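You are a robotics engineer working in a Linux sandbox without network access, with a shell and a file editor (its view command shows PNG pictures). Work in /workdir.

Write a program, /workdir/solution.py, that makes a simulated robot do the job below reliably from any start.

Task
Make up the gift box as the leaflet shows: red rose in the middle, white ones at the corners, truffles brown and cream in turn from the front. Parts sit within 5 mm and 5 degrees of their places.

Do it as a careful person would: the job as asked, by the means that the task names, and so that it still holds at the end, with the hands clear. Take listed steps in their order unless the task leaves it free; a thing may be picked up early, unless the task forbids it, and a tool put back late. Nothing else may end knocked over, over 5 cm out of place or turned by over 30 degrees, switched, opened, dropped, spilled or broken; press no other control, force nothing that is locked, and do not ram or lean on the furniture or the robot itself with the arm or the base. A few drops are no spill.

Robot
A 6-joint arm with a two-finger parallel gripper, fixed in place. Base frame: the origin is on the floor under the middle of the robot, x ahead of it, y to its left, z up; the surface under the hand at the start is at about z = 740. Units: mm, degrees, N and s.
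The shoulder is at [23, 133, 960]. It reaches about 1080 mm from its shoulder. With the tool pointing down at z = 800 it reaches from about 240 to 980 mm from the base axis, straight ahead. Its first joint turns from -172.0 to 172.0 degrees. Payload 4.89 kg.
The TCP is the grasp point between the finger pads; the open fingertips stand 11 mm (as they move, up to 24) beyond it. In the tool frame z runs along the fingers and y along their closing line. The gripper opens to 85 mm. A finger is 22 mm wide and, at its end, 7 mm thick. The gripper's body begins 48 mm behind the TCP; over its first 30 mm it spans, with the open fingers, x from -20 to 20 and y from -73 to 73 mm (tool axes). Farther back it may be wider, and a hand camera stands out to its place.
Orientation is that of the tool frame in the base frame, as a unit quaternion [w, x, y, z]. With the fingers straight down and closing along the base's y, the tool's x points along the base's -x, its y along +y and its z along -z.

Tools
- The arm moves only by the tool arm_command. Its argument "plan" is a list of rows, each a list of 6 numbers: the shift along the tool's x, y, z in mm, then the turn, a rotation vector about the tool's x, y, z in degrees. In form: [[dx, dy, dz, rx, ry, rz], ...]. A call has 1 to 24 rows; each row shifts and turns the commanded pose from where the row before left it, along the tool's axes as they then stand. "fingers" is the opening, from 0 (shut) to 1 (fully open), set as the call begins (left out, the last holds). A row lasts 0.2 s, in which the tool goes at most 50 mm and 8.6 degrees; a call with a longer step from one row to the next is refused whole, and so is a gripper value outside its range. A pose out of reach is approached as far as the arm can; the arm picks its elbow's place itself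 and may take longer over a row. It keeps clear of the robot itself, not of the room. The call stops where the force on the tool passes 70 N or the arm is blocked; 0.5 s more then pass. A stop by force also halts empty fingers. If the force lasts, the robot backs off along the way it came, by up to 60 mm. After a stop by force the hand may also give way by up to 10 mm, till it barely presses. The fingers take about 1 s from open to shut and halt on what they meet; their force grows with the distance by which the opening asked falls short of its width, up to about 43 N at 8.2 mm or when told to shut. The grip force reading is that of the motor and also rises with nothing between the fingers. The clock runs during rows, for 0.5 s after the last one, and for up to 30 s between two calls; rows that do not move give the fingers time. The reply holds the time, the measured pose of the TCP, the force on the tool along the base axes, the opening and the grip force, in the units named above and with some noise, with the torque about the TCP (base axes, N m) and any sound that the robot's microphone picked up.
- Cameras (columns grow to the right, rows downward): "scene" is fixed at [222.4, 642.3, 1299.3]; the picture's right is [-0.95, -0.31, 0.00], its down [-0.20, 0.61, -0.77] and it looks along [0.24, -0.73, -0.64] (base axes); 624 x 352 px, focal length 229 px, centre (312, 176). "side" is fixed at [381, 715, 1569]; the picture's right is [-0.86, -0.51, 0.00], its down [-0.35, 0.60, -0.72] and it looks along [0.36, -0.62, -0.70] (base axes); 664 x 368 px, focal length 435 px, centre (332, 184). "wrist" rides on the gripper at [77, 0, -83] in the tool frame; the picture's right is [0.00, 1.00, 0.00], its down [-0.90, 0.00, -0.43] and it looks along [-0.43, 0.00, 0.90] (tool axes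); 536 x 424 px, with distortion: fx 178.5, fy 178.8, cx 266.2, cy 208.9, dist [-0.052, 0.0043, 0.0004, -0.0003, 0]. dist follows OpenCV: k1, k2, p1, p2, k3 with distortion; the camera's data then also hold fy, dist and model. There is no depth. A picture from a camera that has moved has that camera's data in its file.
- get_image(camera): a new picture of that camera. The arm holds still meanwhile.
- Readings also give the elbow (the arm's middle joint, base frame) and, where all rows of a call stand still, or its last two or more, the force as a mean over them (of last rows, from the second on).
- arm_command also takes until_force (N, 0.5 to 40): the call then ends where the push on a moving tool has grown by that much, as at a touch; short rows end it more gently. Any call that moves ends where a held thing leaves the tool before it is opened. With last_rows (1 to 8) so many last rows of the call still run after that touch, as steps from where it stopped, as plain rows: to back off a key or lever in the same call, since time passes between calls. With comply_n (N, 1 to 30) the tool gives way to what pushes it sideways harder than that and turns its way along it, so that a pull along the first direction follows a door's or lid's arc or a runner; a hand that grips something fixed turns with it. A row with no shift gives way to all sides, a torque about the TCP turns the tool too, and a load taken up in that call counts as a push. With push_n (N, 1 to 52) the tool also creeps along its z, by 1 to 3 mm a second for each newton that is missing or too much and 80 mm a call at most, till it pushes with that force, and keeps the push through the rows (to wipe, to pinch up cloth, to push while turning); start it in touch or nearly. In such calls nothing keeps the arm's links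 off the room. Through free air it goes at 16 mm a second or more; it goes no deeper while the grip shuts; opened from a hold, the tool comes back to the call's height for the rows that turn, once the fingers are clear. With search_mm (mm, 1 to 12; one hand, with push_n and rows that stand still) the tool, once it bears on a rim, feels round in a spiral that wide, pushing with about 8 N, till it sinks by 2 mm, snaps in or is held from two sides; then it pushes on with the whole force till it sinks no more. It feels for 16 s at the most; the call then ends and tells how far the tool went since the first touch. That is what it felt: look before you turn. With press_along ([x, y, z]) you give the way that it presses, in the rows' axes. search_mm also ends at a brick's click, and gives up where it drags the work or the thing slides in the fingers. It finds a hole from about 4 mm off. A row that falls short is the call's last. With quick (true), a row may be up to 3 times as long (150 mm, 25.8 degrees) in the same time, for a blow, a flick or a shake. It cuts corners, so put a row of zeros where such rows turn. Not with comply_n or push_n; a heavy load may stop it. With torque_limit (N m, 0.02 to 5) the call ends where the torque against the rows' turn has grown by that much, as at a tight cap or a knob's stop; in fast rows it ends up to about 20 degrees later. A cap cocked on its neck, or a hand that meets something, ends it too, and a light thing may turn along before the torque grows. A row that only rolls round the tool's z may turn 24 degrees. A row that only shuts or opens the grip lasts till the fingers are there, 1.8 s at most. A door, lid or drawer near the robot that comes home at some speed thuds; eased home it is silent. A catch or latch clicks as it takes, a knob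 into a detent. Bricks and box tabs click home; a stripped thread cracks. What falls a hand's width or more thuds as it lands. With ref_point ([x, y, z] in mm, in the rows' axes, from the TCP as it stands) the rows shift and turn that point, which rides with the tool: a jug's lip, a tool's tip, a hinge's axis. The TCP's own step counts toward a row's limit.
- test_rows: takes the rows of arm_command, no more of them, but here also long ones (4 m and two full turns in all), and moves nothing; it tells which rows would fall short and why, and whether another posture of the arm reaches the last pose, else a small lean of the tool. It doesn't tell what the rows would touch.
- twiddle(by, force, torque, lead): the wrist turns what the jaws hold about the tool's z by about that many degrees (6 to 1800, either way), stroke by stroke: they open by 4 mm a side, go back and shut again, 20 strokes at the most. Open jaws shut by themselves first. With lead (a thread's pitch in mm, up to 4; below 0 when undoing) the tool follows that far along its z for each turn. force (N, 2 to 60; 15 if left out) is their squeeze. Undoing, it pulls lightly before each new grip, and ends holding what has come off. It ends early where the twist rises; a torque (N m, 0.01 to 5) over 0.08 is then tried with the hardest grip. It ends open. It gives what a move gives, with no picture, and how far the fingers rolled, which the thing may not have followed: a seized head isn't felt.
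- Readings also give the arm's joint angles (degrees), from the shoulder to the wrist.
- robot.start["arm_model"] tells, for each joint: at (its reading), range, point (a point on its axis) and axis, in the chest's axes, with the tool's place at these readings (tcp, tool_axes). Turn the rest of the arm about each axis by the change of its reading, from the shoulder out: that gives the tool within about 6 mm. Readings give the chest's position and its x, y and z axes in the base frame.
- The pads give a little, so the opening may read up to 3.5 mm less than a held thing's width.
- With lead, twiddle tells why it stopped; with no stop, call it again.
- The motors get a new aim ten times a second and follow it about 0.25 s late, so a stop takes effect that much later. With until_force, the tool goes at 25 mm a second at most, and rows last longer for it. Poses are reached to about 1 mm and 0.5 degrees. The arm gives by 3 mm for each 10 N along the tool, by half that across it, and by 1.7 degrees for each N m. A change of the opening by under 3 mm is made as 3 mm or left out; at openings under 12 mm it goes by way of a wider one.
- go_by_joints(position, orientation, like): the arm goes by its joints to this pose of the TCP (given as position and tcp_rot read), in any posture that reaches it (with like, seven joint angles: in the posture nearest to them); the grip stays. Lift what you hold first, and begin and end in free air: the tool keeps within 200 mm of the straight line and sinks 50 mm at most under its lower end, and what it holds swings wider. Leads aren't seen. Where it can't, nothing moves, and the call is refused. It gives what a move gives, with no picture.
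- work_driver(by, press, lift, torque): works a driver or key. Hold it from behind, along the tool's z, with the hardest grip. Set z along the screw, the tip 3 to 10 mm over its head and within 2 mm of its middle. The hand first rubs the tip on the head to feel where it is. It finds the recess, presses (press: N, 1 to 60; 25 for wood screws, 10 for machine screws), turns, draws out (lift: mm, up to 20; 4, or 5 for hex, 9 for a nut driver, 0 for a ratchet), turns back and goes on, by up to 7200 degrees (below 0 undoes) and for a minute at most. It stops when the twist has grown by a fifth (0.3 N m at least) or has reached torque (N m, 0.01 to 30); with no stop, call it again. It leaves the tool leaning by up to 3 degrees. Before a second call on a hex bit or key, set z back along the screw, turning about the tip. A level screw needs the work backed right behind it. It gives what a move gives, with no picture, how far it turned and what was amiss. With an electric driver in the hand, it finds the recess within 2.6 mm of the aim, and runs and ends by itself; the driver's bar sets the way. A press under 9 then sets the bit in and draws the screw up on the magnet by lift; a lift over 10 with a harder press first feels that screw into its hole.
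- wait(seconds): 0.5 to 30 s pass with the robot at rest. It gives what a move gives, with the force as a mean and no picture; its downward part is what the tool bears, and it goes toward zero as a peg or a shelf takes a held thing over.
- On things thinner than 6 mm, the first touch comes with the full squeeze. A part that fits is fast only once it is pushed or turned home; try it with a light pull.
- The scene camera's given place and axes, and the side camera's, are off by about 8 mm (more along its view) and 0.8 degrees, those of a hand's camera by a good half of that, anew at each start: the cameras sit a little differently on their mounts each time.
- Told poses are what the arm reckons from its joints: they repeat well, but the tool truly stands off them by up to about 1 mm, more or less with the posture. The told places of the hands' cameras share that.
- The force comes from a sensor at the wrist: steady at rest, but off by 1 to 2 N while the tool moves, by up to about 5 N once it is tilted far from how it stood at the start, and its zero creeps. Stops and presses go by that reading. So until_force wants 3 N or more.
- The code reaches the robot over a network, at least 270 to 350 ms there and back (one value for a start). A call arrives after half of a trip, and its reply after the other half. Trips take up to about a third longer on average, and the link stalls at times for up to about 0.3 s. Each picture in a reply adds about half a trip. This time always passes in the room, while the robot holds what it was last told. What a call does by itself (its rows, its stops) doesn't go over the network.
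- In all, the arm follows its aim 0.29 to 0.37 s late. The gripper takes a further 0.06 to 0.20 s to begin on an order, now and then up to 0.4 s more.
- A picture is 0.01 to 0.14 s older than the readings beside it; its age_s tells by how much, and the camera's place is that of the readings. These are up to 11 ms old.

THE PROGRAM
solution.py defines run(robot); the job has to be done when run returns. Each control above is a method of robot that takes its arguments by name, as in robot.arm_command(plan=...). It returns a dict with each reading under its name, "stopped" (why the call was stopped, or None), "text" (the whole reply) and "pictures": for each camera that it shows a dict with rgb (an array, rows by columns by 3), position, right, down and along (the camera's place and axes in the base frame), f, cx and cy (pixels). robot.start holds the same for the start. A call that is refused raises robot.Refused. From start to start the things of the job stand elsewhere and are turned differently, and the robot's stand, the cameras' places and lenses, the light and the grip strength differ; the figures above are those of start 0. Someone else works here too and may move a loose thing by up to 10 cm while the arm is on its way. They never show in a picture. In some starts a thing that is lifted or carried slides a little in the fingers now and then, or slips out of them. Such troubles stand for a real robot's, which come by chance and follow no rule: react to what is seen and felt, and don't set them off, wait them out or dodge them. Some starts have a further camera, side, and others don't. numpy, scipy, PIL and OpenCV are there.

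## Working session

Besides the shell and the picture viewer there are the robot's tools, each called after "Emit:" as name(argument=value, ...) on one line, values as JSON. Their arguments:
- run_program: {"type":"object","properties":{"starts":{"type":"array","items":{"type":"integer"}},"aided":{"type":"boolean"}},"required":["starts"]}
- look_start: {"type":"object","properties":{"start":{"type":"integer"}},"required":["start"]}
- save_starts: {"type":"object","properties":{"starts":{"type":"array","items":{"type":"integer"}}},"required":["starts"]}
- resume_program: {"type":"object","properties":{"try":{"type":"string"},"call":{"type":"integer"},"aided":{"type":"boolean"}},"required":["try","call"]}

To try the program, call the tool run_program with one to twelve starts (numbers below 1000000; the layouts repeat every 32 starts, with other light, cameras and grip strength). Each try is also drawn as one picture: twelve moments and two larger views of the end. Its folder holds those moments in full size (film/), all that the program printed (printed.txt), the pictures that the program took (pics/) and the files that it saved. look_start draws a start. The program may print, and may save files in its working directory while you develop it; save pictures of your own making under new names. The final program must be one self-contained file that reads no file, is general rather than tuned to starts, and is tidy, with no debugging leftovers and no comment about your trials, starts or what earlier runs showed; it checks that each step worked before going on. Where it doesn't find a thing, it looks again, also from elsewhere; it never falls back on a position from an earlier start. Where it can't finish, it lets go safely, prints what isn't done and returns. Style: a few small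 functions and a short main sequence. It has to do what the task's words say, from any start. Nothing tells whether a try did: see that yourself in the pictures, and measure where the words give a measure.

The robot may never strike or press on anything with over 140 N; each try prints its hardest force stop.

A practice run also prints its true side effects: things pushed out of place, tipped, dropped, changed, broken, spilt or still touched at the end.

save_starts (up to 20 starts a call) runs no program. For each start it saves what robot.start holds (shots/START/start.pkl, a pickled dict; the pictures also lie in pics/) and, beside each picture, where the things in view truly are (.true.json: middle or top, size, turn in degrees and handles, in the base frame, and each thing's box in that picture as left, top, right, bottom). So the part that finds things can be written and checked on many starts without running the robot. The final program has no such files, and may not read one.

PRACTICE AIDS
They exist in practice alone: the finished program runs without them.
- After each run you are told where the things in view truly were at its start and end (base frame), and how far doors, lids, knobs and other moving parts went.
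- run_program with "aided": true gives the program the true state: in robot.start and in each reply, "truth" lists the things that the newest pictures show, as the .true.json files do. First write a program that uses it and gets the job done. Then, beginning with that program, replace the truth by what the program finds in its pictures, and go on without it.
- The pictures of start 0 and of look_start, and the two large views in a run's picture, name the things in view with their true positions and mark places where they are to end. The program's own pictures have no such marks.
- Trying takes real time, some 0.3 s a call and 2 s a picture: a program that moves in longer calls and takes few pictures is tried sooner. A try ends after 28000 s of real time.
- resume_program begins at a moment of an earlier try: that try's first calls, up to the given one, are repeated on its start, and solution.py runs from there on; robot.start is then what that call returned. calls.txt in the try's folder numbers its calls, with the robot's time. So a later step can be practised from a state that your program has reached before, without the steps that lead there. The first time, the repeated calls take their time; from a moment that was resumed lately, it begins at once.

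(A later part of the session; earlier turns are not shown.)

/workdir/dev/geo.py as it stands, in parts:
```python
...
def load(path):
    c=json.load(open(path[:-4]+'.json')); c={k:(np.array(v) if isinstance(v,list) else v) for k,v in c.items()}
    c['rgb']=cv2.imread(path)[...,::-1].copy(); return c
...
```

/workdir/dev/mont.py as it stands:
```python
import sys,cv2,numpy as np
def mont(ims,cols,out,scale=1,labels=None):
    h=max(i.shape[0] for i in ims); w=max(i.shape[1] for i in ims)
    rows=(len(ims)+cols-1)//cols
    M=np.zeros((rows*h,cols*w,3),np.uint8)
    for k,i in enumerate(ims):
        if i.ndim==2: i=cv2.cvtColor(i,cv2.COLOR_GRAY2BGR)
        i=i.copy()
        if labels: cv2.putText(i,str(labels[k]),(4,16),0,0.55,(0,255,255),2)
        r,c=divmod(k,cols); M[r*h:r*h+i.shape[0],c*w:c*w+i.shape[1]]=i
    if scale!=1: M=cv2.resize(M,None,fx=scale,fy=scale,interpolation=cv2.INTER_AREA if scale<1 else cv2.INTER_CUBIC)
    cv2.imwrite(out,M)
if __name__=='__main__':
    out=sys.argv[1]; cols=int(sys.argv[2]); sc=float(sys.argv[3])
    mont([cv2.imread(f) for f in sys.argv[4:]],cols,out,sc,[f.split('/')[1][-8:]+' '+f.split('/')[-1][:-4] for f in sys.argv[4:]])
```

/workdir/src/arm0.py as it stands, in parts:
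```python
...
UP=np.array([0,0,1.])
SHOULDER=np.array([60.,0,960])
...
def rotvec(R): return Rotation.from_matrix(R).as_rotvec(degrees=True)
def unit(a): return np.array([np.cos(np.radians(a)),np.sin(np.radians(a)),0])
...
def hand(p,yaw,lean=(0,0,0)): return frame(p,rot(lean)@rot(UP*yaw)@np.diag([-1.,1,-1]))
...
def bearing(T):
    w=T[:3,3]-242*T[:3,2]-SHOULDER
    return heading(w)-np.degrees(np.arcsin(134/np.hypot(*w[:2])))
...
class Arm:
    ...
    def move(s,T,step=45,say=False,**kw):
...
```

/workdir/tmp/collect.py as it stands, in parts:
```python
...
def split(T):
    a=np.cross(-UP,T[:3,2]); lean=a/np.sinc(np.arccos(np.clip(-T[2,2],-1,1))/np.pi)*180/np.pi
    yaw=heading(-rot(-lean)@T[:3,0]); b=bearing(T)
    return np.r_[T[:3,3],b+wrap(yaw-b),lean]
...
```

Emit:
resume_program(try="012_start56", call=40)

```text
start 56: the program ran to its end; ended at 75 s after 3 calls; force stops 0; side effects: none; picture: runs/013_start56/film.png
truly, at the start (base frame, mm): wooden gift box middle [342.0, -592.0, 770.0], turned -175.0 degrees; plywood divider middle [285.0, -401.0, 771.0], turned -71.0 degrees; plastic liner middle [89.0, -474.0, 758.0], turned 180.0 degrees; foam bar middle [124.0, -657.0, 762.0], turned -89.0 degrees; foam bar middle [72.0, -844.0, 762.0], turned 88.0 degrees; foam bar middle [-66.0, -729.0, 762.0], turned -131.0 degrees; short rose middle [696.0, -553.0, 795.0], turned -165.0 degrees; short rose middle [717.0, -626.0, 795.0], turned -125.0 degrees; short rose middle [532.0, -518.0, 795.0], turned -85.0 degrees; short rose middle [551.0, -589.0, 795.0], turned -45.0 degrees; short rose middle [568.0, -666.0, 795.0], turned -5.0 degrees; short rose middle [676.0, -477.0, 795.0], turned 35.0 degrees; short rose middle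 [642.0, -643.0, 795.0], turned 75.0 degrees; short rose middle [603.0, -498.0, 795.0], turned 115.0 degrees; short rose middle [622.0, -572.0, 795.0], turned 155.0 degrees; truffle insert middle [-131.0, -504.0, 765.0], turned -3.0 degrees
truly, at the end (base frame, mm): wooden gift box middle [342.0, -592.0, 770.0], turned -175.0 degrees; plywood divider middle [285.0, -401.0, 771.0], turned -71.0 degrees; plastic liner middle [89.0, -474.0, 758.0], turned 180.0 degrees; foam bar middle [124.0, -657.0, 762.0], turned -89.0 degrees; foam bar middle [72.0, -844.0, 762.0], turned 88.0 degrees; foam bar middle [-66.0, -729.0, 762.0], turned -131.0 degrees; short rose middle [696.0, -553.0, 795.0], turned -165.0 degrees; short rose middle [717.0, -626.0, 795.0], turned -125.0 degrees; short rose middle [532.0, -518.0, 795.0], turned -85.0 degrees; short rose middle [551.0, -589.0, 795.0], turned -45.0 degrees; short rose middle [568.0, -666.0, 795.0], turned -5.0 degrees; short rose middle [676.0, -477.0, 795.0], turned 35.0 degrees; short rose middle [642.0, -643.0, 795.0], turned 75.0 degrees; short rose middle [603.0, -498.0, 795.0], turned 115.0 degrees; short rose middle [622.0, -572.0, 795.0], turned 155.0 degrees; truffle insert middle [-131.0, -504.0, 765.0], turned -3.0 degrees
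[-104.7 -774.7  899.8] [-1.04700000e+02 -7.74700000e+02  8.99800000e+02 -1.30817999e+02
  9.54033023e-02 -2.08465389e-01  0.00000000e+00]
go [-134.1 -563.5  906.2] err [  20.2 -147.1   -4.3] [  0.1  -0.2 -26.2] st 516 F [-0.1, 0.1, -0.1] j 75.6 4.8 
time: 71.4
position: [-113.9, -710.6, 901.9]
tcp_rot: [0.001, 0.863, 0.506, 0.002]
wrist_force: [-0.1, 0.1, -0.1]
moment: [-0.01, -0.02, 0.01]
finger_gap: 85.2
grasp_force: 0.1
joint angles: [-114.4, 37.5, 0.0, 75.6, 113.0, 89.8, 4.8]
elbow: [-40.1, -238.1, 1297.1]
out of reach, approached as far as the arm can: row 2 (row 2: the arm would meet the robot's body; short by 20.0 mm and 4.0 degrees)
joints allow a turn about the tool's z of: [170.0, -180.0]
chest position: [0.1, -0.1, 960.0]
chest axes: [[1.0, 0.0, 0.0], [0.0, 1.0, 0.0], [0.0, 0.0, 1.0]]
go [-134.1 -563.5  906.2] err [  20.1 -146.8   -3.8] [  0.2  -0.2 -26.3] st 516 F [-0.1, 0.3, 0.0] j 75.5 4.9 
time: 73.6
position: [-114.0, -710.3, 902.4]
tcp_rot: [0.0, 0.863, 0.505, 0.002]
wrist_force: [-0.1, 0.3, 0.0]
moment: [-0.03, -0.02, 0.0]
finger_gap: 85.2
grasp_force: 0.1
joint angles: [-114.4, 37.4, 0.0, 75.5, 112.8, 89.9, 4.9]
elbow: [-40.1, -238.1, 1297.1]
out of reach, approached as far as the arm can: row 1 (row 1: the arm would meet the robot's body; short by 37.0 mm and 7.0 degrees)
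joints allow a turn about the tool's z of: [170.0, -180.0]
chest position: [0.1, -0.1, 960.0]
chest axes: [[1.0, 0.0, 0.0], [0.0, 1.0, 0.0], [0.0, 0.0, 1.0]]
go [-131. -504.  830.] err [  17.1 -205.2   72.3] [  0.2  -0.2 -26.3] st 437 F [0.0, 0.1, -0.4] j 75.7 4.9 
time: 74.8
position: [-113.9, -709.2, 902.3]
tcp_rot: [0.0, 0.863, 0.505, 0.002]
wrist_force: [0.0, 0.1, -0.4]
moment: [-0.01, 0.0, 0.0]
finger_gap: 85.2
grasp_force: 0.0
joint angles: [-114.4, 37.3, 0.0, 75.7, 112.9, 89.8, 4.9]
elbow: [-40.1, -237.0, 1297.9]
out of reach, approached as far as the arm can: row 1 (row 1: the arm would meet the robot's body; short by 43.0 mm and 5.0 degrees)
joints allow a turn about the tool's z of: [170.0, -180.0]
chest position: [0.1, -0.1, 960.0]
chest axes: [[1.0, 0.0, 0.0], [0.0, 1.0, 0.0], [0.0, 0.0, 1.0]]
```

```bash
cd /workdir; python3 dev/mont.py tmp/a.png 2 1.2 $(ls runs/013_start56/film/*.png | tail -1) $(ls shots/24/pics/000_s*.png); cat src/arm0.py > solution.py; cat >> solution.py <<'E'
def rows_to(T0,T1,n=1):
    d=np.linalg.inv(T0)@T1
    return [[*map(float,d[:3,3]),*map(float,rotvec(d[:3,:3]))]]
def run(robot):
    a=Arm(robot)
    a.move(hand([150,-600,950],-80))
    r=robot.test_rows(plan=rows_to(a.T,hand([-131,-504,800],-93))); print(r)
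    for r_ in (420,480,540,620,720,820):
      for z in (800,900,1000):
        o=[]
        for az in range(-96,-136,-6):
            T=hand(SHOULDER*[1,1,0]+r_*unit(az)+UP*z,az)
            t=robot.test_rows(plan=rows_to(a.T,T))['text']
            o.append('%d%s'%(bearing(T),'X' if 'body' in t else '?' if 'short' in t and 'no row' not in t else ' '))
        print(r_,z,*o)
E
```

```text
(no output)
```

View /workdir/tmp/a.png

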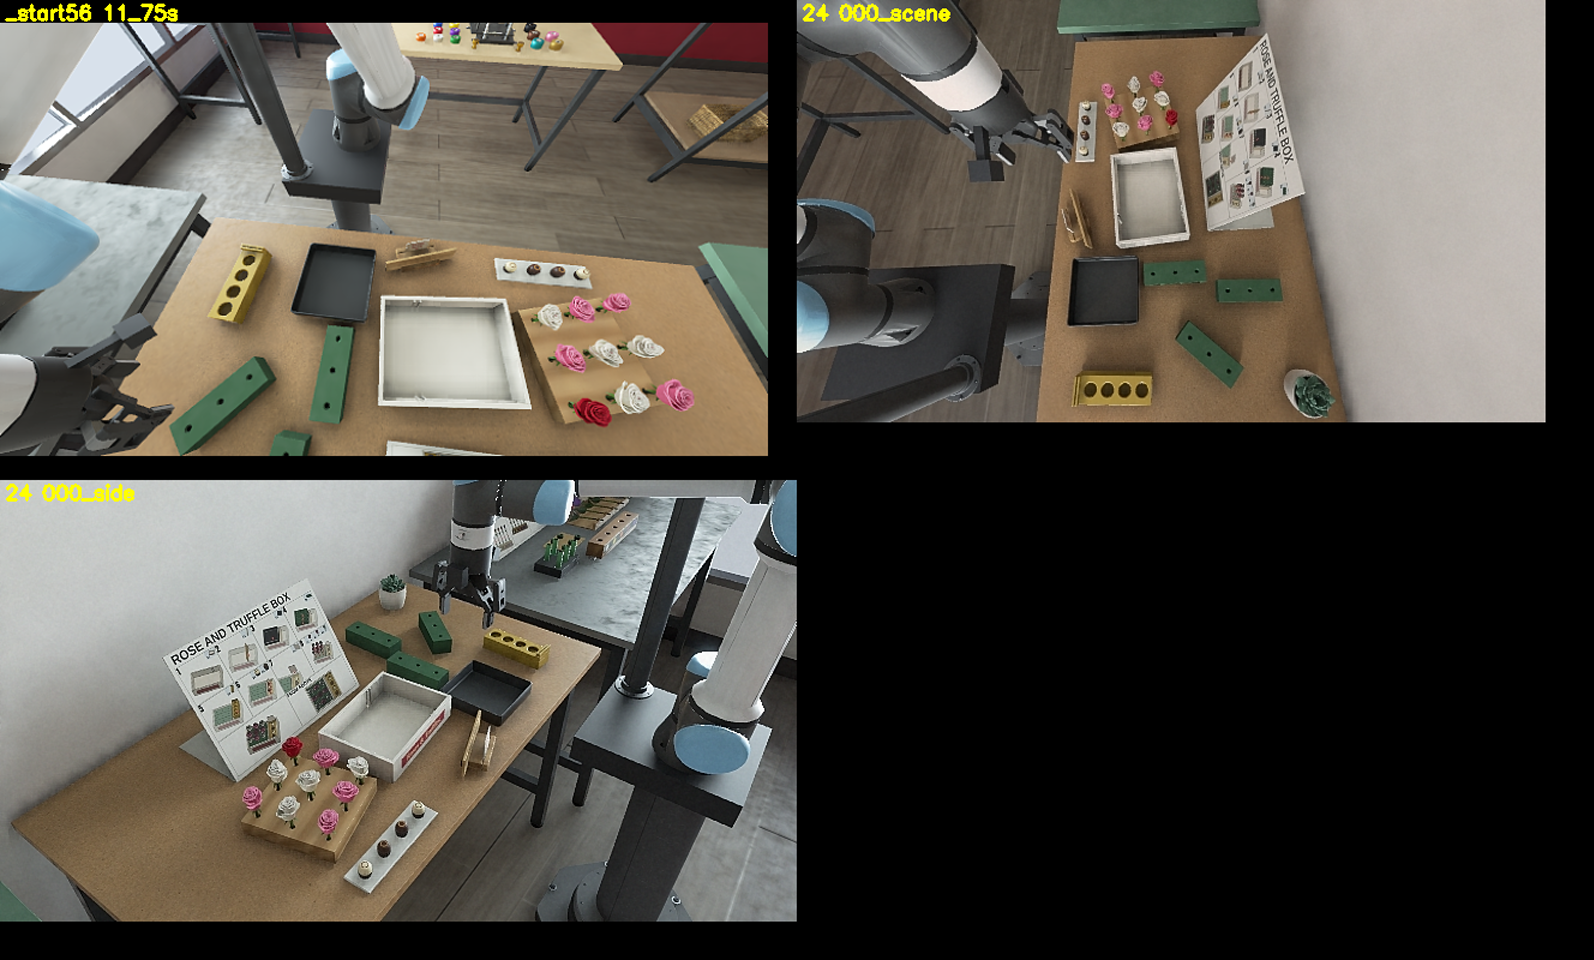

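Emit:
resume_program(try="012_start56", call=40)

```text
start 56: the program ran to its end; ended at 116 s after 128 calls; force stops 0; side effects: none; picture: runs/014_start56/film.png
truly, at the start (base frame, mm): wooden gift box middle [342.0, -592.0, 770.0], turned -175.0 degrees; plywood divider middle [285.0, -401.0, 771.0], turned -71.0 degrees; plastic liner middle [89.0, -474.0, 758.0], turned 180.0 degrees; foam bar middle [124.0, -657.0, 762.0], turned -89.0 degrees; foam bar middle [72.0, -844.0, 762.0], turned 88.0 degrees; foam bar middle [-66.0, -729.0, 762.0], turned -131.0 degrees; short rose middle [696.0, -553.0, 795.0], turned -165.0 degrees; short rose middle [717.0, -626.0, 795.0], turned -125.0 degrees; short rose middle [532.0, -518.0, 795.0], turned -85.0 degrees; short rose middle [551.0, -589.0, 795.0], turned -45.0 degrees; short rose middle [568.0, -666.0, 795.0], turned -5.0 degrees; short rose middle [676.0, -477.0, 795.0], turned 35.0 degrees; short rose middle [642.0, -643.0, 795.0], turned 75.0 degrees; short rose middle [603.0, -498.0, 795.0], turned 115.0 degrees; short rose middle [622.0, -572.0, 795.0], turned 155.0 degrees; truffle insert middle [-131.0, -504.0, 765.0], turned -3.0 degrees
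truly, at the end (base frame, mm): wooden gift box middle [342.0, -592.0, 770.0], turned -175.0 degrees; plywood divider middle [285.0, -401.0, 771.0], turned -71.0 degrees; plastic liner middle [89.0, -474.0, 758.0], turned 180.0 degrees; foam bar middle [124.0, -657.0, 762.0], turned -89.0 degrees; foam bar middle [72.0, -844.0, 762.0], turned 88.0 degrees; foam bar middle [-66.0, -729.0, 762.0], turned -131.0 degrees; short rose middle [696.0, -553.0, 795.0], turned -165.0 degrees; short rose middle [717.0, -626.0, 795.0], turned -125.0 degrees; short rose middle [532.0, -518.0, 795.0], turned -85.0 degrees; short rose middle [551.0, -589.0, 795.0], turned -45.0 degrees; short rose middle [568.0, -666.0, 795.0], turned -5.0 degrees; short rose middle [676.0, -477.0, 795.0], turned 35.0 degrees; short rose middle [642.0, -643.0, 795.0], turned 75.0 degrees; short rose middle [603.0, -498.0, 795.0], turned 115.0 degrees; short rose middle [622.0, -572.0, 795.0], turned 155.0 degrees; truffle insert middle [-131.0, -504.0, 765.0], turned -3.0 degrees
go [ 150. -600.  950.] err [-0.8 -0.3  0.1] [ 0.2 -0.1 -0.2] st 544 F [-0.4, -0.2, 0.2] j 96.4 -14.1 
{'stopped': None, 'text': "would fall short: row 1 (row 1: the arm would meet the robot's body; short by 166.0 mm and 6.0 degrees; no clear posture reaches the last pose from here)", 'would fall short': "row 1 (row 1: the arm would meet the robot's body; short by 166.0 mm and 6.0 degrees; no clear posture reaches the last pose from here)", 'pictures': {}}
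420 800 -114X -120X -126X -132X -138X -144X -150X
420 900 -114X -120X -126X -132X -138X -144X -150X
420 1000 -114X -120X -126X -132X -138X -144X -150X
480 800 -112X -118X -124X -130X -136X -142X -148X
480 900 -112  -118X -124X -130X -136X -142X -148X
480 1000 -112  -118X -124X -130X -136X -142X -148X
540 800 -110X -116X -122X -128X -134X -140X -146X
540 900 -110  -116X -122X -128X -134X -140X -146X
540 1000 -110  -116X -122X -128X -134X -140X -146X
620 800 -108  -114X -120X -126X -132X -138X -144X
620 900 -108  -114X -120X -126X -132X -138X -144X
620 1000 -108  -114X -120X -126X -132X -138X -144X
720 800 -106  -112  -118X -124X -130X -136X -142X
720 900 -106  -112  -118X -124X -130X -136X -142X
720 1000 -106  -112X -118X -124X -130X -136X -142X
820 800 -105  -111  -117  -123X -129X -135X -141X
820 900 -105  -111  -117  -123X -129X -135X -141X
820 1000 -105  -111  -117  -123X -129X -135X -141X
```

```bash
cd /workdir; ls; ls dev src tmp runs | head -120; cat src/arm0.py
```

```text
dev
pics
runs
shots
solution.py
src
start0
tmp
dev:
base.py
base2.py
cal1.py
geo.py
h.py
mont.py
v.py

runs:
002_start1
004_start0
005_start0
006_start0
007_start0
008_start0
009_start0
011_start61
012_start34
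012_start40
012_start41
012_start47
012_start53
012_start56
012_start60
013_start56
014_start56

src:
arm0.py

tmp:
a.png
b.png
c.png
collect.py
m.png
m0.npy
t1.py
import numpy as np, cv2, pickle
from scipy.spatial.transform import Rotation
UP=np.array([0,0,1.])
SHOULDER=np.array([60.,0,960])
def rot(v): return Rotation.from_rotvec(v,degrees=True).as_matrix()
def rotvec(R): return Rotation.from_matrix(R).as_rotvec(degrees=True)
def unit(a): return np.array([np.cos(np.radians(a)),np.sin(np.radians(a)),0])
def heading(v): return np.degrees(np.arctan2(v[1],v[0]))
def wrap(a,period=360): return (a+period/2)%period-period/2
def frame(p,R=np.eye(3)):
    T=np.eye(4); T[:3,:3]=R; T[:3,3]=p; return T
def hand(p,yaw,lean=(0,0,0)): return frame(p,rot(lean)@rot(UP*yaw)@np.diag([-1.,1,-1]))
def outward(p,deg): return -deg*unit(heading(p-SHOULDER)+90)
def bearing(T):
    w=T[:3,3]-242*T[:3,2]-SHOULDER
    return heading(w)-np.degrees(np.arcsin(134/np.hypot(*w[:2])))
def stretch(T):
    n=unit(bearing(T)+90); a=np.cross(n,T[:3,2])
    return np.linalg.norm(T[:3,3]-242*T[:3,2]-SHOULDER-134*n+100*a/np.linalg.norm(a))
def split(T):
    a=np.cross(-UP,T[:3,2]); lean=a/np.sinc(np.arccos(np.clip(-T[2,2],-1,1))/np.pi)*180/np.pi
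    yaw=heading(-rot(-lean)@T[:3,0]); b=bearing(T)
    return np.r_[T[:3,3],b+wrap(yaw-b),lean]
def tip(g): return np.interp(g,[0,10,25,40,55,70,85],[24.1,24.5,24.1,22.8,20.2,16.6,11.1])
class Arm:
    def __init__(s,robot): s.robot=robot; s.read(robot.start); s.log=[]
    def read(s,rep):
        s.rep=rep; s.T=frame(rep['position'],Rotation.from_quat(np.roll(rep['tcp_rot'],-1)).as_matrix()); s.p=s.T[:3,3]; return rep
    def move(s,T,step=45,say=False,**kw):
        a,b=split(s.T),split(T)
        n=int(max(np.linalg.norm((b-a)[:3])/step,(abs(b[3]-a[3])+np.linalg.norm((b-a)[4:]))/8))+1
        P=[hand(q[:3],q[3],q[4:]) for q in np.linspace(a,b,n+1)]
        D=[np.linalg.inv(u)@v for u,v in zip(P,P[1:])]
        rows=[[*map(float,d[:3,3]),*map(float,rotvec(d[:3,:3]))] for d in D]
        for i in range(0,n,24):
            if s.read(s.robot.arm_command(plan=rows[i:i+24],**kw))['stopped']: break
        print('go',T[:3,3].round(1),'err',(s.p-T[:3,3]).round(1),rotvec(s.T[:3,:3]@T[:3,:3].T).round(1),'st %.0f'%stretch(T),'F',s.rep['wrist_force'],'j',s.rep['joint angles'][3],s.rep['joint angles'][6],(s.rep['stopped'] or '')[:60])
        return s.rep['stopped']
    def shift(s,d,**kw): return s.move(frame(s.p+d,s.T[:3,:3]),**kw)
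    def grip(s,g,n=1):
        s.read(s.robot.arm_command(plan=[[0.]*6]*n,fingers=float(g/85))); print('grip',g,s.rep['finger_gap'],s.rep['grasp_force']); return s.rep
    def look(s,tag=''):
        r=s.robot.get_image(camera='wrist'); s.log.append((tag,s.T,s.rep['finger_gap'],r['pictures']['wrist'],r.get('truth'))); return r
```

```bash
cd /workdir; cat tmp/collect.py; cat dev/geo.py; cat dev/cal1.py; cat dev/mont.py; cat dev/v.py
```

```text
import numpy as np, cv2, pickle
from scipy.spatial.transform import Rotation
UP=np.array([0,0,1.])
SHOULDER=np.array([60.,0,960])
def rot(v): return Rotation.from_rotvec(v,degrees=True).as_matrix()
def rotvec(R): return Rotation.from_matrix(R).as_rotvec(degrees=True)
def unit(a): return np.array([np.cos(np.radians(a)),np.sin(np.radians(a)),0])
def heading(v): return np.degrees(np.arctan2(v[1],v[0]))
def wrap(a,period=360): return (a+period/2)%period-period/2
def frame(p,R=np.eye(3)):
    T=np.eye(4); T[:3,:3]=R; T[:3,3]=p; return T
def hand(p,yaw,lean=(0,0,0)): return frame(p,rot(lean)@rot(UP*yaw)@np.diag([-1.,1,-1]))
def outward(p,deg): return -deg*unit(heading(p-SHOULDER)+90)
def bearing(T):
    w=T[:3,3]-242*T[:3,2]-SHOULDER
    return heading(w)-np.degrees(np.arcsin(134/np.hypot(*w[:2])))
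def stretch(T):
    n=unit(bearing(T)+90); a=np.cross(n,T[:3,2])
    return np.linalg.norm(T[:3,3]-242*T[:3,2]-SHOULDER-134*n+100*a/np.linalg.norm(a))
def split(T):
    a=np.cross(-UP,T[:3,2]); lean=a/np.sinc(np.arccos(np.clip(-T[2,2],-1,1))/np.pi)*180/np.pi
    yaw=heading(-rot(-lean)@T[:3,0]); b=bearing(T)
    return np.r_[T[:3,3],b+wrap(yaw-b),lean]
def tip(g): return np.interp(g,[0,10,25,40,55,70,85],[24.1,24.5,24.1,22.8,20.2,16.6,11.1])
class Arm:
    def __init__(s,robot): s.robot=robot; s.read(robot.start); s.log=[]
    def read(s,rep):
        s.rep=rep; s.T=frame(rep['position'],Rotation.from_quat(np.roll(rep['tcp_rot'],-1)).as_matrix()); s.p=s.T[:3,3]; return rep
    def move(s,T,step=45,say=False,**kw):
        a,b=split(s.T),split(T)
        n=int(max(np.linalg.norm((b-a)[:3])/step,(abs(b[3]-a[3])+np.linalg.norm((b-a)[4:]))/8))+1
        P=[hand(q[:3],q[3],q[4:]) for q in np.linspace(a,b,n+1)]
        D=[np.linalg.inv(u)@v for u,v in zip(P,P[1:])]
        rows=[[*map(float,d[:3,3]),*map(float,rotvec(d[:3,:3]))] for d in D]
        for i in range(0,n,24):
            if s.read(s.robot.arm_command(plan=rows[i:i+24],**kw))['stopped']: break
        print('go',T[:3,3].round(1),'err',(s.p-T[:3,3]).round(1),rotvec(s.T[:3,:3]@T[:3,:3].T).round(1),'st %.0f'%stretch(T),'F',s.rep['wrist_force'],'j',s.rep['joint angles'][3],s.rep['joint angles'][6],(s.rep['stopped'] or '')[:60])
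        return s.rep['stopped']
    def shift(s,d,**kw): return s.move(frame(s.p+d,s.T[:3,:3]),**kw)
    def grip(s,g,n=1):
        s.read(s.robot.arm_command(plan=[[0.]*6]*n,fingers=float(g/85))); print('grip',g,s.rep['finger_gap'],s.rep['grasp_force']); return s.rep
    def look(s,tag=''):
        r=s.robot.get_image(camera='wrist'); s.log.append((tag,s.T,s.rep['finger_gap'],r['pictures']['wrist'],r.get('truth'))); return r
def run(robot):
    a=Arm(robot); T={}
    def note(r):
        for t in r['truth']: T[(t['name'],tuple(t['centre']))]=t
    note(robot.start)
    def get(n): return [t for t in T.values() if n in t['name']]
    az=heading(a.p)
    p=560*unit(az)+UP*1100; a.move(hand(p,az,outward(p,15))); note(a.look('first'))
    box=get('box')[0]; B=np.array(box['centre'],float); B[2]=800; az=heading(B); by=box['yaw']+90
    def above(c,h,yaw,lean=(0,0,0),off=12):
        H=hand([0,0,0],yaw,lean); R=H[:3,:3]
        ray=R@np.array([-np.sin(np.radians(off)),0,np.cos(np.radians(off))])
        H[:3,3]=c-h*ray-R@[77,0,-83]
        while stretch(H)>805: H[:3,3]-=5*unit(heading(c))
        return H
    for d in (34,15,-4,-23,-42):
        a.move(above(800*unit(az+d)+UP*760,370,az+d+90,off=0)); note(a.look('survey'))
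    a.move(above(B,280,by+90))
    for h,yaw,lean in ((240,90,0),(170,135,0),(170,45,18),(240,0,0),(170,0,-15),(170,-45,15),(170,-90,0),(240,-150,0)):
        a.move(above(B,h,by+yaw,lean*unit(by+yaw))); a.look('cal')
    def hop(H):
        a.shift(UP*max(0,930-a.p[2])); a.move(H)
    for n,per,dy in (('divider',180,90),('liner',90,0),('foam',180,0),('insert',180,0)):
        for t in get(n):
            c=np.array([*t['centre'][:2],t['foot_top_z'][1]],float)
            if np.hypot(*c[:2])>1000: continue
            yaw=heading(c)+wrap(t['yaw']+dy+(90 if n=='insert' else 0)-heading(c),per)
            a.move(above(c,200,yaw,off=5)); a.look(n)
    a.move(above(B+UP*100,200,by))
    R=np.array([t['centre'] for t in get('rose')],float)
    for c in (R.mean(0),R[np.hypot(R[:,0],R[:,1]).argmax()],R[np.hypot(R[:,0],R[:,1]).argmin()]):
        c=np.array([*c[:2],835]); a.move(above(c,160,heading(c)+90,off=0)); a.look('rose')
    pickle.dump(a.log,open('log.pkl','wb'))
    for t in get('rose')[:0]: pass
    t=min(get('rose'),key=lambda t:np.hypot(*t['centre'][:2])); c=np.array([*t['centre'][:2],838.])
    yaw=heading(c)+wrap(t['yaw']+90-heading(c),180)
    a.move(hand(c+UP*80,yaw),fingers=58/85); a.move(hand(c,yaw),step=5,until_force=3)
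    for g in range(55,25,-3):
        if a.grip(g)['grasp_force']>2.5: break
    a.grip(58); a.shift(UP*120)
    c=np.array(max(get('foam'),key=lambda t:np.hypot(*t['centre'][:2]))['centre'],float)
    a.move(hand(750*unit(heading(c))+UP*950,heading(c)+150),fingers=0)
    for k in range(4):
        t=min([t for t in a.look('drag')['truth'] if 'foam' in t['name']],key=lambda t:np.linalg.norm(t['centre']-c)); c=np.array(t['centre'],float)
        u=unit(heading(c-SHOULDER)); phi=wrap(t['yaw']-heading(u),180)
        print('BAR',t['centre'],t['yaw'],t['tilt'],'r %.0f phi %.0f'%(np.hypot(*(c-SHOULDER)[:2]),phi))
        if np.hypot(*(c-SHOULDER)[:2])<880 or k==3: break
        edge=27/max(abs(np.sin(np.radians(phi))),.1)
        def pose(d,lean,z):
            H=hand([0,0,0],heading(u)+150,outward(c,lean)); H[:3,3]=c+u*d+UP*(z-c[2])-24*H[:3,2]; return H
        for d,lean in [(d,l) for d in ([edge+14] if edge<40 else [])+[20,10,0,-10,-20] for l in range(30,56,4)]:
            if max(stretch(pose(d,lean,z)) for z in (780,810))<810: break
        print('d',d,'lean',lean)
        a.move(pose(d-30,lean,860)); a.move(pose(d,lean,812)); a.look('drag'); a.move(pose(d,lean,772),step=2,until_force=3); print('tipz',(a.p+24*a.T[:3,2])[2])
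        a.shift(-UP*1.5); a.shift(-u*70,step=10); a.look('drag'); a.shift(UP*70-u*30)
    pickle.dump(a.log,open('log.pkl','wb'))
import numpy as np, cv2, json, pickle
def load(path):
    c=json.load(open(path[:-4]+'.json')); c={k:(np.array(v) if isinstance(v,list) else v) for k,v in c.items()}
    c['rgb']=cv2.imread(path)[...,::-1].copy(); return c
def axes(c): return np.array([c['right'],c['down'],c['along']],float)
def K(c): return np.array([[c['f'],0,c['cx']],[0,c.get('fy',c['f']),c['cy']],[0,0,1.]])
def ray(c,uv):
    uv=np.array(uv,float).reshape(-1,1,2)
    n=cv2.undistortPointsIter(uv,K(c),np.array(c.get('dist',np.zeros(5)),float),None,None,(3,50,1e-8)).reshape(-1,2)
    d=np.c_[n,np.ones(len(n))]@axes(c); return d/np.linalg.norm(d,axis=1)[:,None]
def onz(c,uv,z):
    d=ray(c,uv); p=np.array(c['position']); return p+d*((z-p[2])/d[:,2])[:,None]
def proj(c,P):
    q=(np.array(P,float)-c['position'])@axes(c).T
    x,y=q[...,0]/q[...,2],q[...,1]/q[...,2]
    k1,k2,p1,p2,k3=c.get('dist',np.zeros(5)); r=x*x+y*y; s=1+k1*r+k2*r*r+k3*r**3
    xd=x*s+2*p1*x*y+p2*(r+2*x*x); yd=y*s+p1*(r+2*y*y)+2*p2*x*y
    return np.stack([c['f']*xd+c['cx'],c.get('fy',c['f'])*yd+c['cy']],-1)
def tri(obs):
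    A=np.zeros((3,3));b=np.zeros(3)
    for c,uv in obs:
        d=ray(c,uv)[0]; M=np.eye(3)-np.outer(d,d); A+=M; b+=M@c['position']
    return np.linalg.solve(A,b)
def ortho(c,centre,z,size,res=1.0,yaw=0):
    """top view: up = +x (turned by yaw), left = +y"""
    w,h=size; u,v=np.meshgrid((np.arange(int(w/res))-w/res/2+.5)*res,(np.arange(int(h/res))-h/res/2+.5)*res)
    a=np.radians(yaw); X=-v;Y=-u
    P=np.stack([centre[0]+X*np.cos(a)-Y*np.sin(a),centre[1]+X*np.sin(a)+Y*np.cos(a),np.full_like(u,z)],-1)
    uv=proj(c,P).astype(np.float32)
    return cv2.remap(c['rgb'],uv[...,0],uv[...,1],cv2.INTER_CUBIC)
from scipy.spatial.transform import Rotation as Rot
def corrected(c,m):
    d=dict(c); A=axes(c); d['position']=c['position']+m[:3]@A
    B=Rot.from_rotvec(m[3:6],degrees=True).as_matrix().T@A
    d['right'],d['down'],d['along']=B
    return d
def plane(c,o,ex,ey,xr,yr,res,grid=10,lab=None):
    """view of a plane: picture right=ex, picture up=ey"""
    xs=np.arange(xr[0],xr[1],res); ys=np.arange(yr[1],yr[0],-res)
    u,v=np.meshgrid(xs,ys); P=np.array(o,float)+u[...,None]*np.array(ex,float)+v[...,None]*np.array(ey,float)
    uv=proj(c,P).astype(np.float32)
    im=cv2.remap(c['rgb'],uv[...,0],uv[...,1],cv2.INTER_CUBIC)[...,::-1].copy()
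    if grid:
        for x in np.arange(np.ceil(xr[0]/grid)*grid,xr[1],grid):
            X=int(round((x-xr[0])/res)); cv2.putText(im,str(int(x)),(X-8,im.shape[0]-4),0,.35,(255,0,0),1)
            for y in np.arange(np.ceil(yr[0]/grid)*grid,yr[1],grid):
                Y=int(round((yr[1]-y)/res)); cv2.drawMarker(im,(X,Y),(255,0,0),0,5,1)
        for y in np.arange(np.ceil(yr[0]/grid)*grid,yr[1],grid):
            cv2.putText(im,str(int(y)),(2,int((yr[1]-y)/res)+4),0,.35,(255,0,0),1)
    if lab: cv2.putText(im,str(lab),(30,14),0,.5,(0,255,255),2)
    return im
def dirs(yaw):
    a=np.radians(yaw); return np.array([np.cos(a),np.sin(a),0]),np.array([-np.sin(a),np.cos(a),0])
Z=np.array([0,0,1.])
import sys; sys.path.insert(0,'/workdir/dev')
from geo import *
from scipy.spatial.transform import Rotation as Rot
from scipy.optimize import least_squares
import glob
def corrected(c,m):
    d=dict(c); A=axes(c); d['position']=c['position']+m[:3]@A
    B=Rot.from_rotvec(m[3:6],degrees=True).as_matrix().T@A
    d['right'],d['down'],d['along']=B
    if len(m)>6: d['f']=c['f']*(1+m[6]/100); d['fy']=c['fy']*(1+m[6]/100); d['cx']=c['cx']+m[7]; d['cy']=c['cy']+m[8]
    return d
def rect(w,h,z,step=5):
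    P=[];N=[]
    for s in(-1,1):
        for t in np.arange(-w/2+4,w/2-3,step): P.append([t,s*h/2,z]);N.append([0,s,0])
        for t in np.arange(-h/2+4,h/2-3,step): P.append([s*w/2,t,z]);N.append([s,0,0])
    return np.array(P),np.array(N,float)
def place(P,q):
    return P@Rot.from_euler('z',q[3],degrees=True).as_matrix().T+q[:3]
def find(c,P,N,r):
    uv=proj(c,P); T=np.cross(N,[0,0,1]); t=proj(c,P+T*.5)-uv; t/=np.linalg.norm(t,axis=1)[:,None]
    n=np.c_[t[:,1],-t[:,0]]; n*=np.sign(((proj(c,P+N*.5)-uv)*n).sum(1))[:,None]
    o=np.arange(-r,r+.01,.25)
    g=cv2.GaussianBlur(c['rgb'][...,2].astype(np.float32),(0,0),.6)
    S=0
    for k in(-1,0,1):
        X=(uv[:,None]+o[None,:,None]*n[:,None]+k*t[:,None]).astype(np.float32)
        S=S+cv2.remap(g,X[...,0],X[...,1],cv2.INTER_CUBIC)/3
    D=S[:,:-4]-S[:,4:]; k=D.argmax(1); i=np.arange(len(P)); k=np.clip(k,1,D.shape[1]-2)
    a,b,d=D[i,k-1],D[i,k],D[i,k+1]; off=o[k+2]+.25*np.clip((a-d)/(2*(a-2*b+d)-1e-6),-1,1)
    ok=(b>20)&(uv[:,0]>5)&(uv[:,0]<530)&(uv[:,1]>5)&((uv[:,1]<232)|((abs(uv[:,0]-266)<45)&(uv[:,1]<310)))
    Q=np.array([757,39,0])
    ok&=((c['position']-P)*N).sum(1)<2
    return uv+off[:,None]*n,n,ok
if __name__=='__main__':
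    fs=sorted(glob.glob('runs/005_start0/pics/0*_wrist.png'))[1:15]
    V=[load(f) for f in fs]
    P,N=rect(268,194,60)
    for free in (6,9):
        x=np.r_[757,39,740,-90,0,np.zeros(free)]
        for r in (12,6,3,2):
            obs=[find(corrected(c,x[5:]),place(P,x),place(N,np.r_[0,0,0,x[3]]),r) for c in V]
            def res(x,split=False):
                o=[(((proj(corrected(c,x[5:]),place(P,x))-uv)*n).sum(1)+x[4])[ok] for c,(uv,n,ok) in zip(V,obs)]
                return o if split else np.concatenate(o)
            s=least_squares(res,x,loss='cauchy',f_scale=max(.4,r/8)); x=s.x
        print(x.round(2),np.median(abs(s.fun)),len(s.fun))
        print(np.sqrt(np.diag(np.linalg.inv(s.jac.T@s.jac))).round(2)*.3)
        if free==6: np.save('tmp/m0.npy',x[5:])
        for c,(uv,n,ok),f in zip(V,obs,fs):
            cc=corrected(c,x[5:])
            t=least_squares(lambda q:(((proj(cc,place(P,q))-uv)*n).sum(1)+x[4])[ok],x[:4],loss='cauchy',f_scale=.4)
            print(f[-13:],(t.x-x[:4]).round(2),np.median(abs(t.fun)).round(2),ok.sum())
import sys,cv2,numpy as np
def mont(ims,cols,out,scale=1,labels=None):
    h=max(i.shape[0] for i in ims); w=max(i.shape[1] for i in ims)
    rows=(len(ims)+cols-1)//cols
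    M=np.zeros((rows*h,cols*w,3),np.uint8)
    for k,i in enumerate(ims):
        if i.ndim==2: i=cv2.cvtColor(i,cv2.COLOR_GRAY2BGR)
        i=i.copy()
        if labels: cv2.putText(i,str(labels[k]),(4,16),0,0.55,(0,255,255),2)
        r,c=divmod(k,cols); M[r*h:r*h+i.shape[0],c*w:c*w+i.shape[1]]=i
    if scale!=1: M=cv2.resize(M,None,fx=scale,fy=scale,interpolation=cv2.INTER_AREA if scale<1 else cv2.INTER_CUBIC)
    cv2.imwrite(out,M)
if __name__=='__main__':
    out=sys.argv[1]; cols=int(sys.argv[2]); sc=float(sys.argv[3])
    mont([cv2.imread(f) for f in sys.argv[4:]],cols,out,sc,[f.split('/')[1][-8:]+' '+f.split('/')[-1][:-4] for f in sys.argv[4:]])
import sys,glob,cv2
sys.path.insert(0,'/workdir/dev')
from mont import mont
# v.py run out cols scale crop(x0,y0,x1,y1) ids...
run,out,cols,sc,crop=sys.argv[1:6]; ids=sys.argv[6:]
x0,y0,x1,y1=map(int,crop.split(',')) if crop!='-' else (0,0,999,999)
fs=sorted(glob.glob(f'/workdir/runs/{run}*/pics/[0-9]*_*.png'),key=lambda f:int(f.split('/')[-1].split('_')[0]))
sel=[]
for i in ids:
    if ':' in i:
        a,b=map(int,i.split(':')); sel+=[f for f in fs if a<=int(f.split('/')[-1].split('_')[0])<=b and not f.split('/')[-1].startswith('000')]
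    else: sel+=[f for f in fs if int(f.split('/')[-1].split('_')[0])==int(i)]
ims=[cv2.resize(cv2.imread(f)[y0:y1,x0:x1],None,fx=float(sc),fy=float(sc),interpolation=cv2.INTER_CUBIC if float(sc)>=1 else cv2.INTER_AREA) for f in sel]
mont(ims,int(cols),f'/workdir/tmp/{out}.png',1,[f.split('/')[-1][:-4] for f in sel])
```

```bash
cd /workdir; cat > dev/ds.py <<'E'
import pickle,glob,sys
sys.path.insert(0,'/workdir/dev')
import numpy as np,cv2
from mont import mont
LOGS={int(f.split('start')[1].split('/')[0]):f for f in glob.glob('/workdir/runs/01[12]_*/log.pkl')}
def log(n): return pickle.load(open(LOGS[n],'rb'))
E
python3 - <<'E'
import sys; sys.path.insert(0,'dev')
from ds import *
L=log(34)
for i,(tag,T,g,p,tr) in enumerate(L): print(i,tag,T[:3,3].round(),g,len(tr or []))
print({k:v for k,v in L[0][3].items() if k!='rgb'})
for t in L[2][4]: print(t)
mont([l[3]['rgb'][...,::-1] for l in L[:6]],3,'tmp/a.png',1,[l[0] for l in L[:6]])
E
```

```text
0 first [ 439.  346. 1101.] 85.0 16
1 survey [ 588.  549. 1046.] 85.0 16
2 survey [ 733.  328. 1047.] 85.0 16
3 survey [ 801.   71. 1048.] 85.0 16
4 survey [ 779. -194. 1048.] 85.0 16
5 survey [ 675. -436. 1048.] 85.0 16
6 cal [770.  75. 952.] 85.0 16
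7 cal [741.  78. 884.] 85.0 16
8 cal [818.  60. 879.] 85.0 16
9 cal [797.  47. 952.] 85.0 16
10 cal [812.  69. 881.] 85.0 16
11 cal [783.   2. 881.] 85.0 16
12 cal [769.   7. 883.] 85.0 16
13 cal [747.  35. 951.] 85.0 16
14 divider [623.  -8. 912.] 85.0 16
15 liner [ 717. -241.  892.] 85.0 16
16 foam [ 910. -156.  900.] 85.0 16
17 foam [ 916. -247.  900.] 85.0 16
18 insert [ 802. -465.  905.] 85.0 16
19 rose [752. 390. 911.] 85.0 16
20 rose [813. 470. 913.] 85.0 16
21 rose [688. 310. 912.] 85.0 16
22 drag [ 702. -261.  950.] 0.0 16
23 drag [1023. -380.  833.] 0.0 16
24 drag [ 958. -354.  810.] 0.0 16
25 drag [ 931. -342.  878.] 0.0 16
26 drag [ 974. -357.  833.] 0.0 16
27 drag [ 909. -333.  809.] 0.0 16
28 drag [ 882. -322.  879.] 0.0 16
29 drag [ 945. -349.  833.] 0.0 16
30 drag [ 880. -324.  804.] 0.0 16
31 drag [ 852. -314.  873.] 0.0 16
{'position': array([ 364.5,  284.6, 1160. ]), 'right': array([-0.6192,  0.785 ,  0.0177]), 'down': array([0.6053, 0.4627, 0.6477]), 'along': array([ 0.5002,  0.4118, -0.7617]), 'f': 178.5, 'cx': 266.2, 'cy': 208.9, 'fy': 178.8, 'dist': array([-0.052 ,  0.0043,  0.0004, -0.0003,  0.    ]), 'model': 'radial', 'age_s': 0.03}
{'name': 'wooden gift box', 'centre': [770.0, 48.0, 770.0], 'size': [268.0, 194.0, 60.0], 'yaw': -91.0, 'tilt': 0, 'foot_top_z': [740.0, 800.0]}
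{'name': 'plywood divider', 'centre': [614.0, 51.0, 771.0], 'size': [6.0, 175.0, 50.0], 'yaw': 9.0, 'tilt': 0, 'foot_top_z': [746.0, 796.0]}
{'name': 'plastic liner', 'centre': [658.0, -242.0, 758.0], 'size': [168.0, 174.0, 36.0], 'yaw': -89.0, 'tilt': 0, 'foot_top_z': [740.0, 776.0]}
{'name': 'foam bar', 'centre': [850.0, -155.0, 762.0], 'size': [159.0, 54.0, 44.0], 'yaw': 0.0, 'tilt': 0, 'foot_top_z': [740.0, 784.0]}
{'name': 'foam bar', 'centre': [857.0, -246.0, 762.0], 'size': [159.0, 54.0, 44.0], 'yaw': -2.0, 'tilt': 0, 'foot_top_z': [740.0, 784.0]}
{'name': 'foam bar', 'centre': [1016.0, -376.0, 762.0], 'size': [159.0, 54.0, 44.0], 'yaw': 122.0, 'tilt': 0, 'foot_top_z': [740.0, 784.0]}
{'name': 'short rose', 'centre': [775.0, 394.0, 795.0], 'size': [50.0, 38.0, 98.0], 'yaw': -85.0, 'tilt': 2, 'foot_top_z': [745.0, 845.0]}
{'name': 'short rose', 'centre': [850.0, 403.0, 795.0], 'size': [52.0, 37.0, 98.0], 'yaw': -45.0, 'tilt': 2, 'foot_top_z': [745.0, 845.0]}
{'name': 'short rose', 'centre': [713.0, 237.0, 795.0], 'size': [50.0, 38.0, 98.0], 'yaw': -5.0, 'tilt': 3, 'foot_top_z': [745.0, 845.0]}
{'name': 'short rose', 'centre': [787.0, 244.0, 795.0], 'size': [52.0, 37.0, 98.0], 'yaw': 35.0, 'tilt': 2, 'foot_top_z': [745.0, 845.0]}
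{'name': 'short rose', 'centre': [865.0, 249.0, 795.0], 'size': [47.0, 37.0, 97.0], 'yaw': 75.0, 'tilt': 3, 'foot_top_z': [745.0, 844.0]}
{'name': 'short rose', 'centre': [696.0, 386.0, 795.0], 'size': [52.0, 37.0, 98.0], 'yaw': 115.0, 'tilt': 2, 'foot_top_z': [745.0, 845.0]}
{'name': 'short rose', 'centre': [855.0, 325.0, 795.0], 'size': [50.0, 38.0, 98.0], 'yaw': 155.0, 'tilt': 3, 'foot_top_z': [745.0, 845.0]}
{'name': 'short rose', 'centre': [705.0, 310.0, 795.0], 'size': [52.0, 37.0, 98.0], 'yaw': -165.0, 'tilt': 2, 'foot_top_z': [745.0, 845.0]}
{'name': 'short rose', 'centre': [781.0, 317.0, 795.0], 'size': [50.0, 38.0, 98.0], 'yaw': -125.0, 'tilt': 2, 'foot_top_z': [745.0, 845.0]}
{'name': 'truffle insert', 'centre': [743.0, -457.0, 765.0], 'size': [57.0, 174.0, 50.0], 'yaw': -98.0, 'tilt': 0, 'foot_top_z': [740.0, 790.0]}
```

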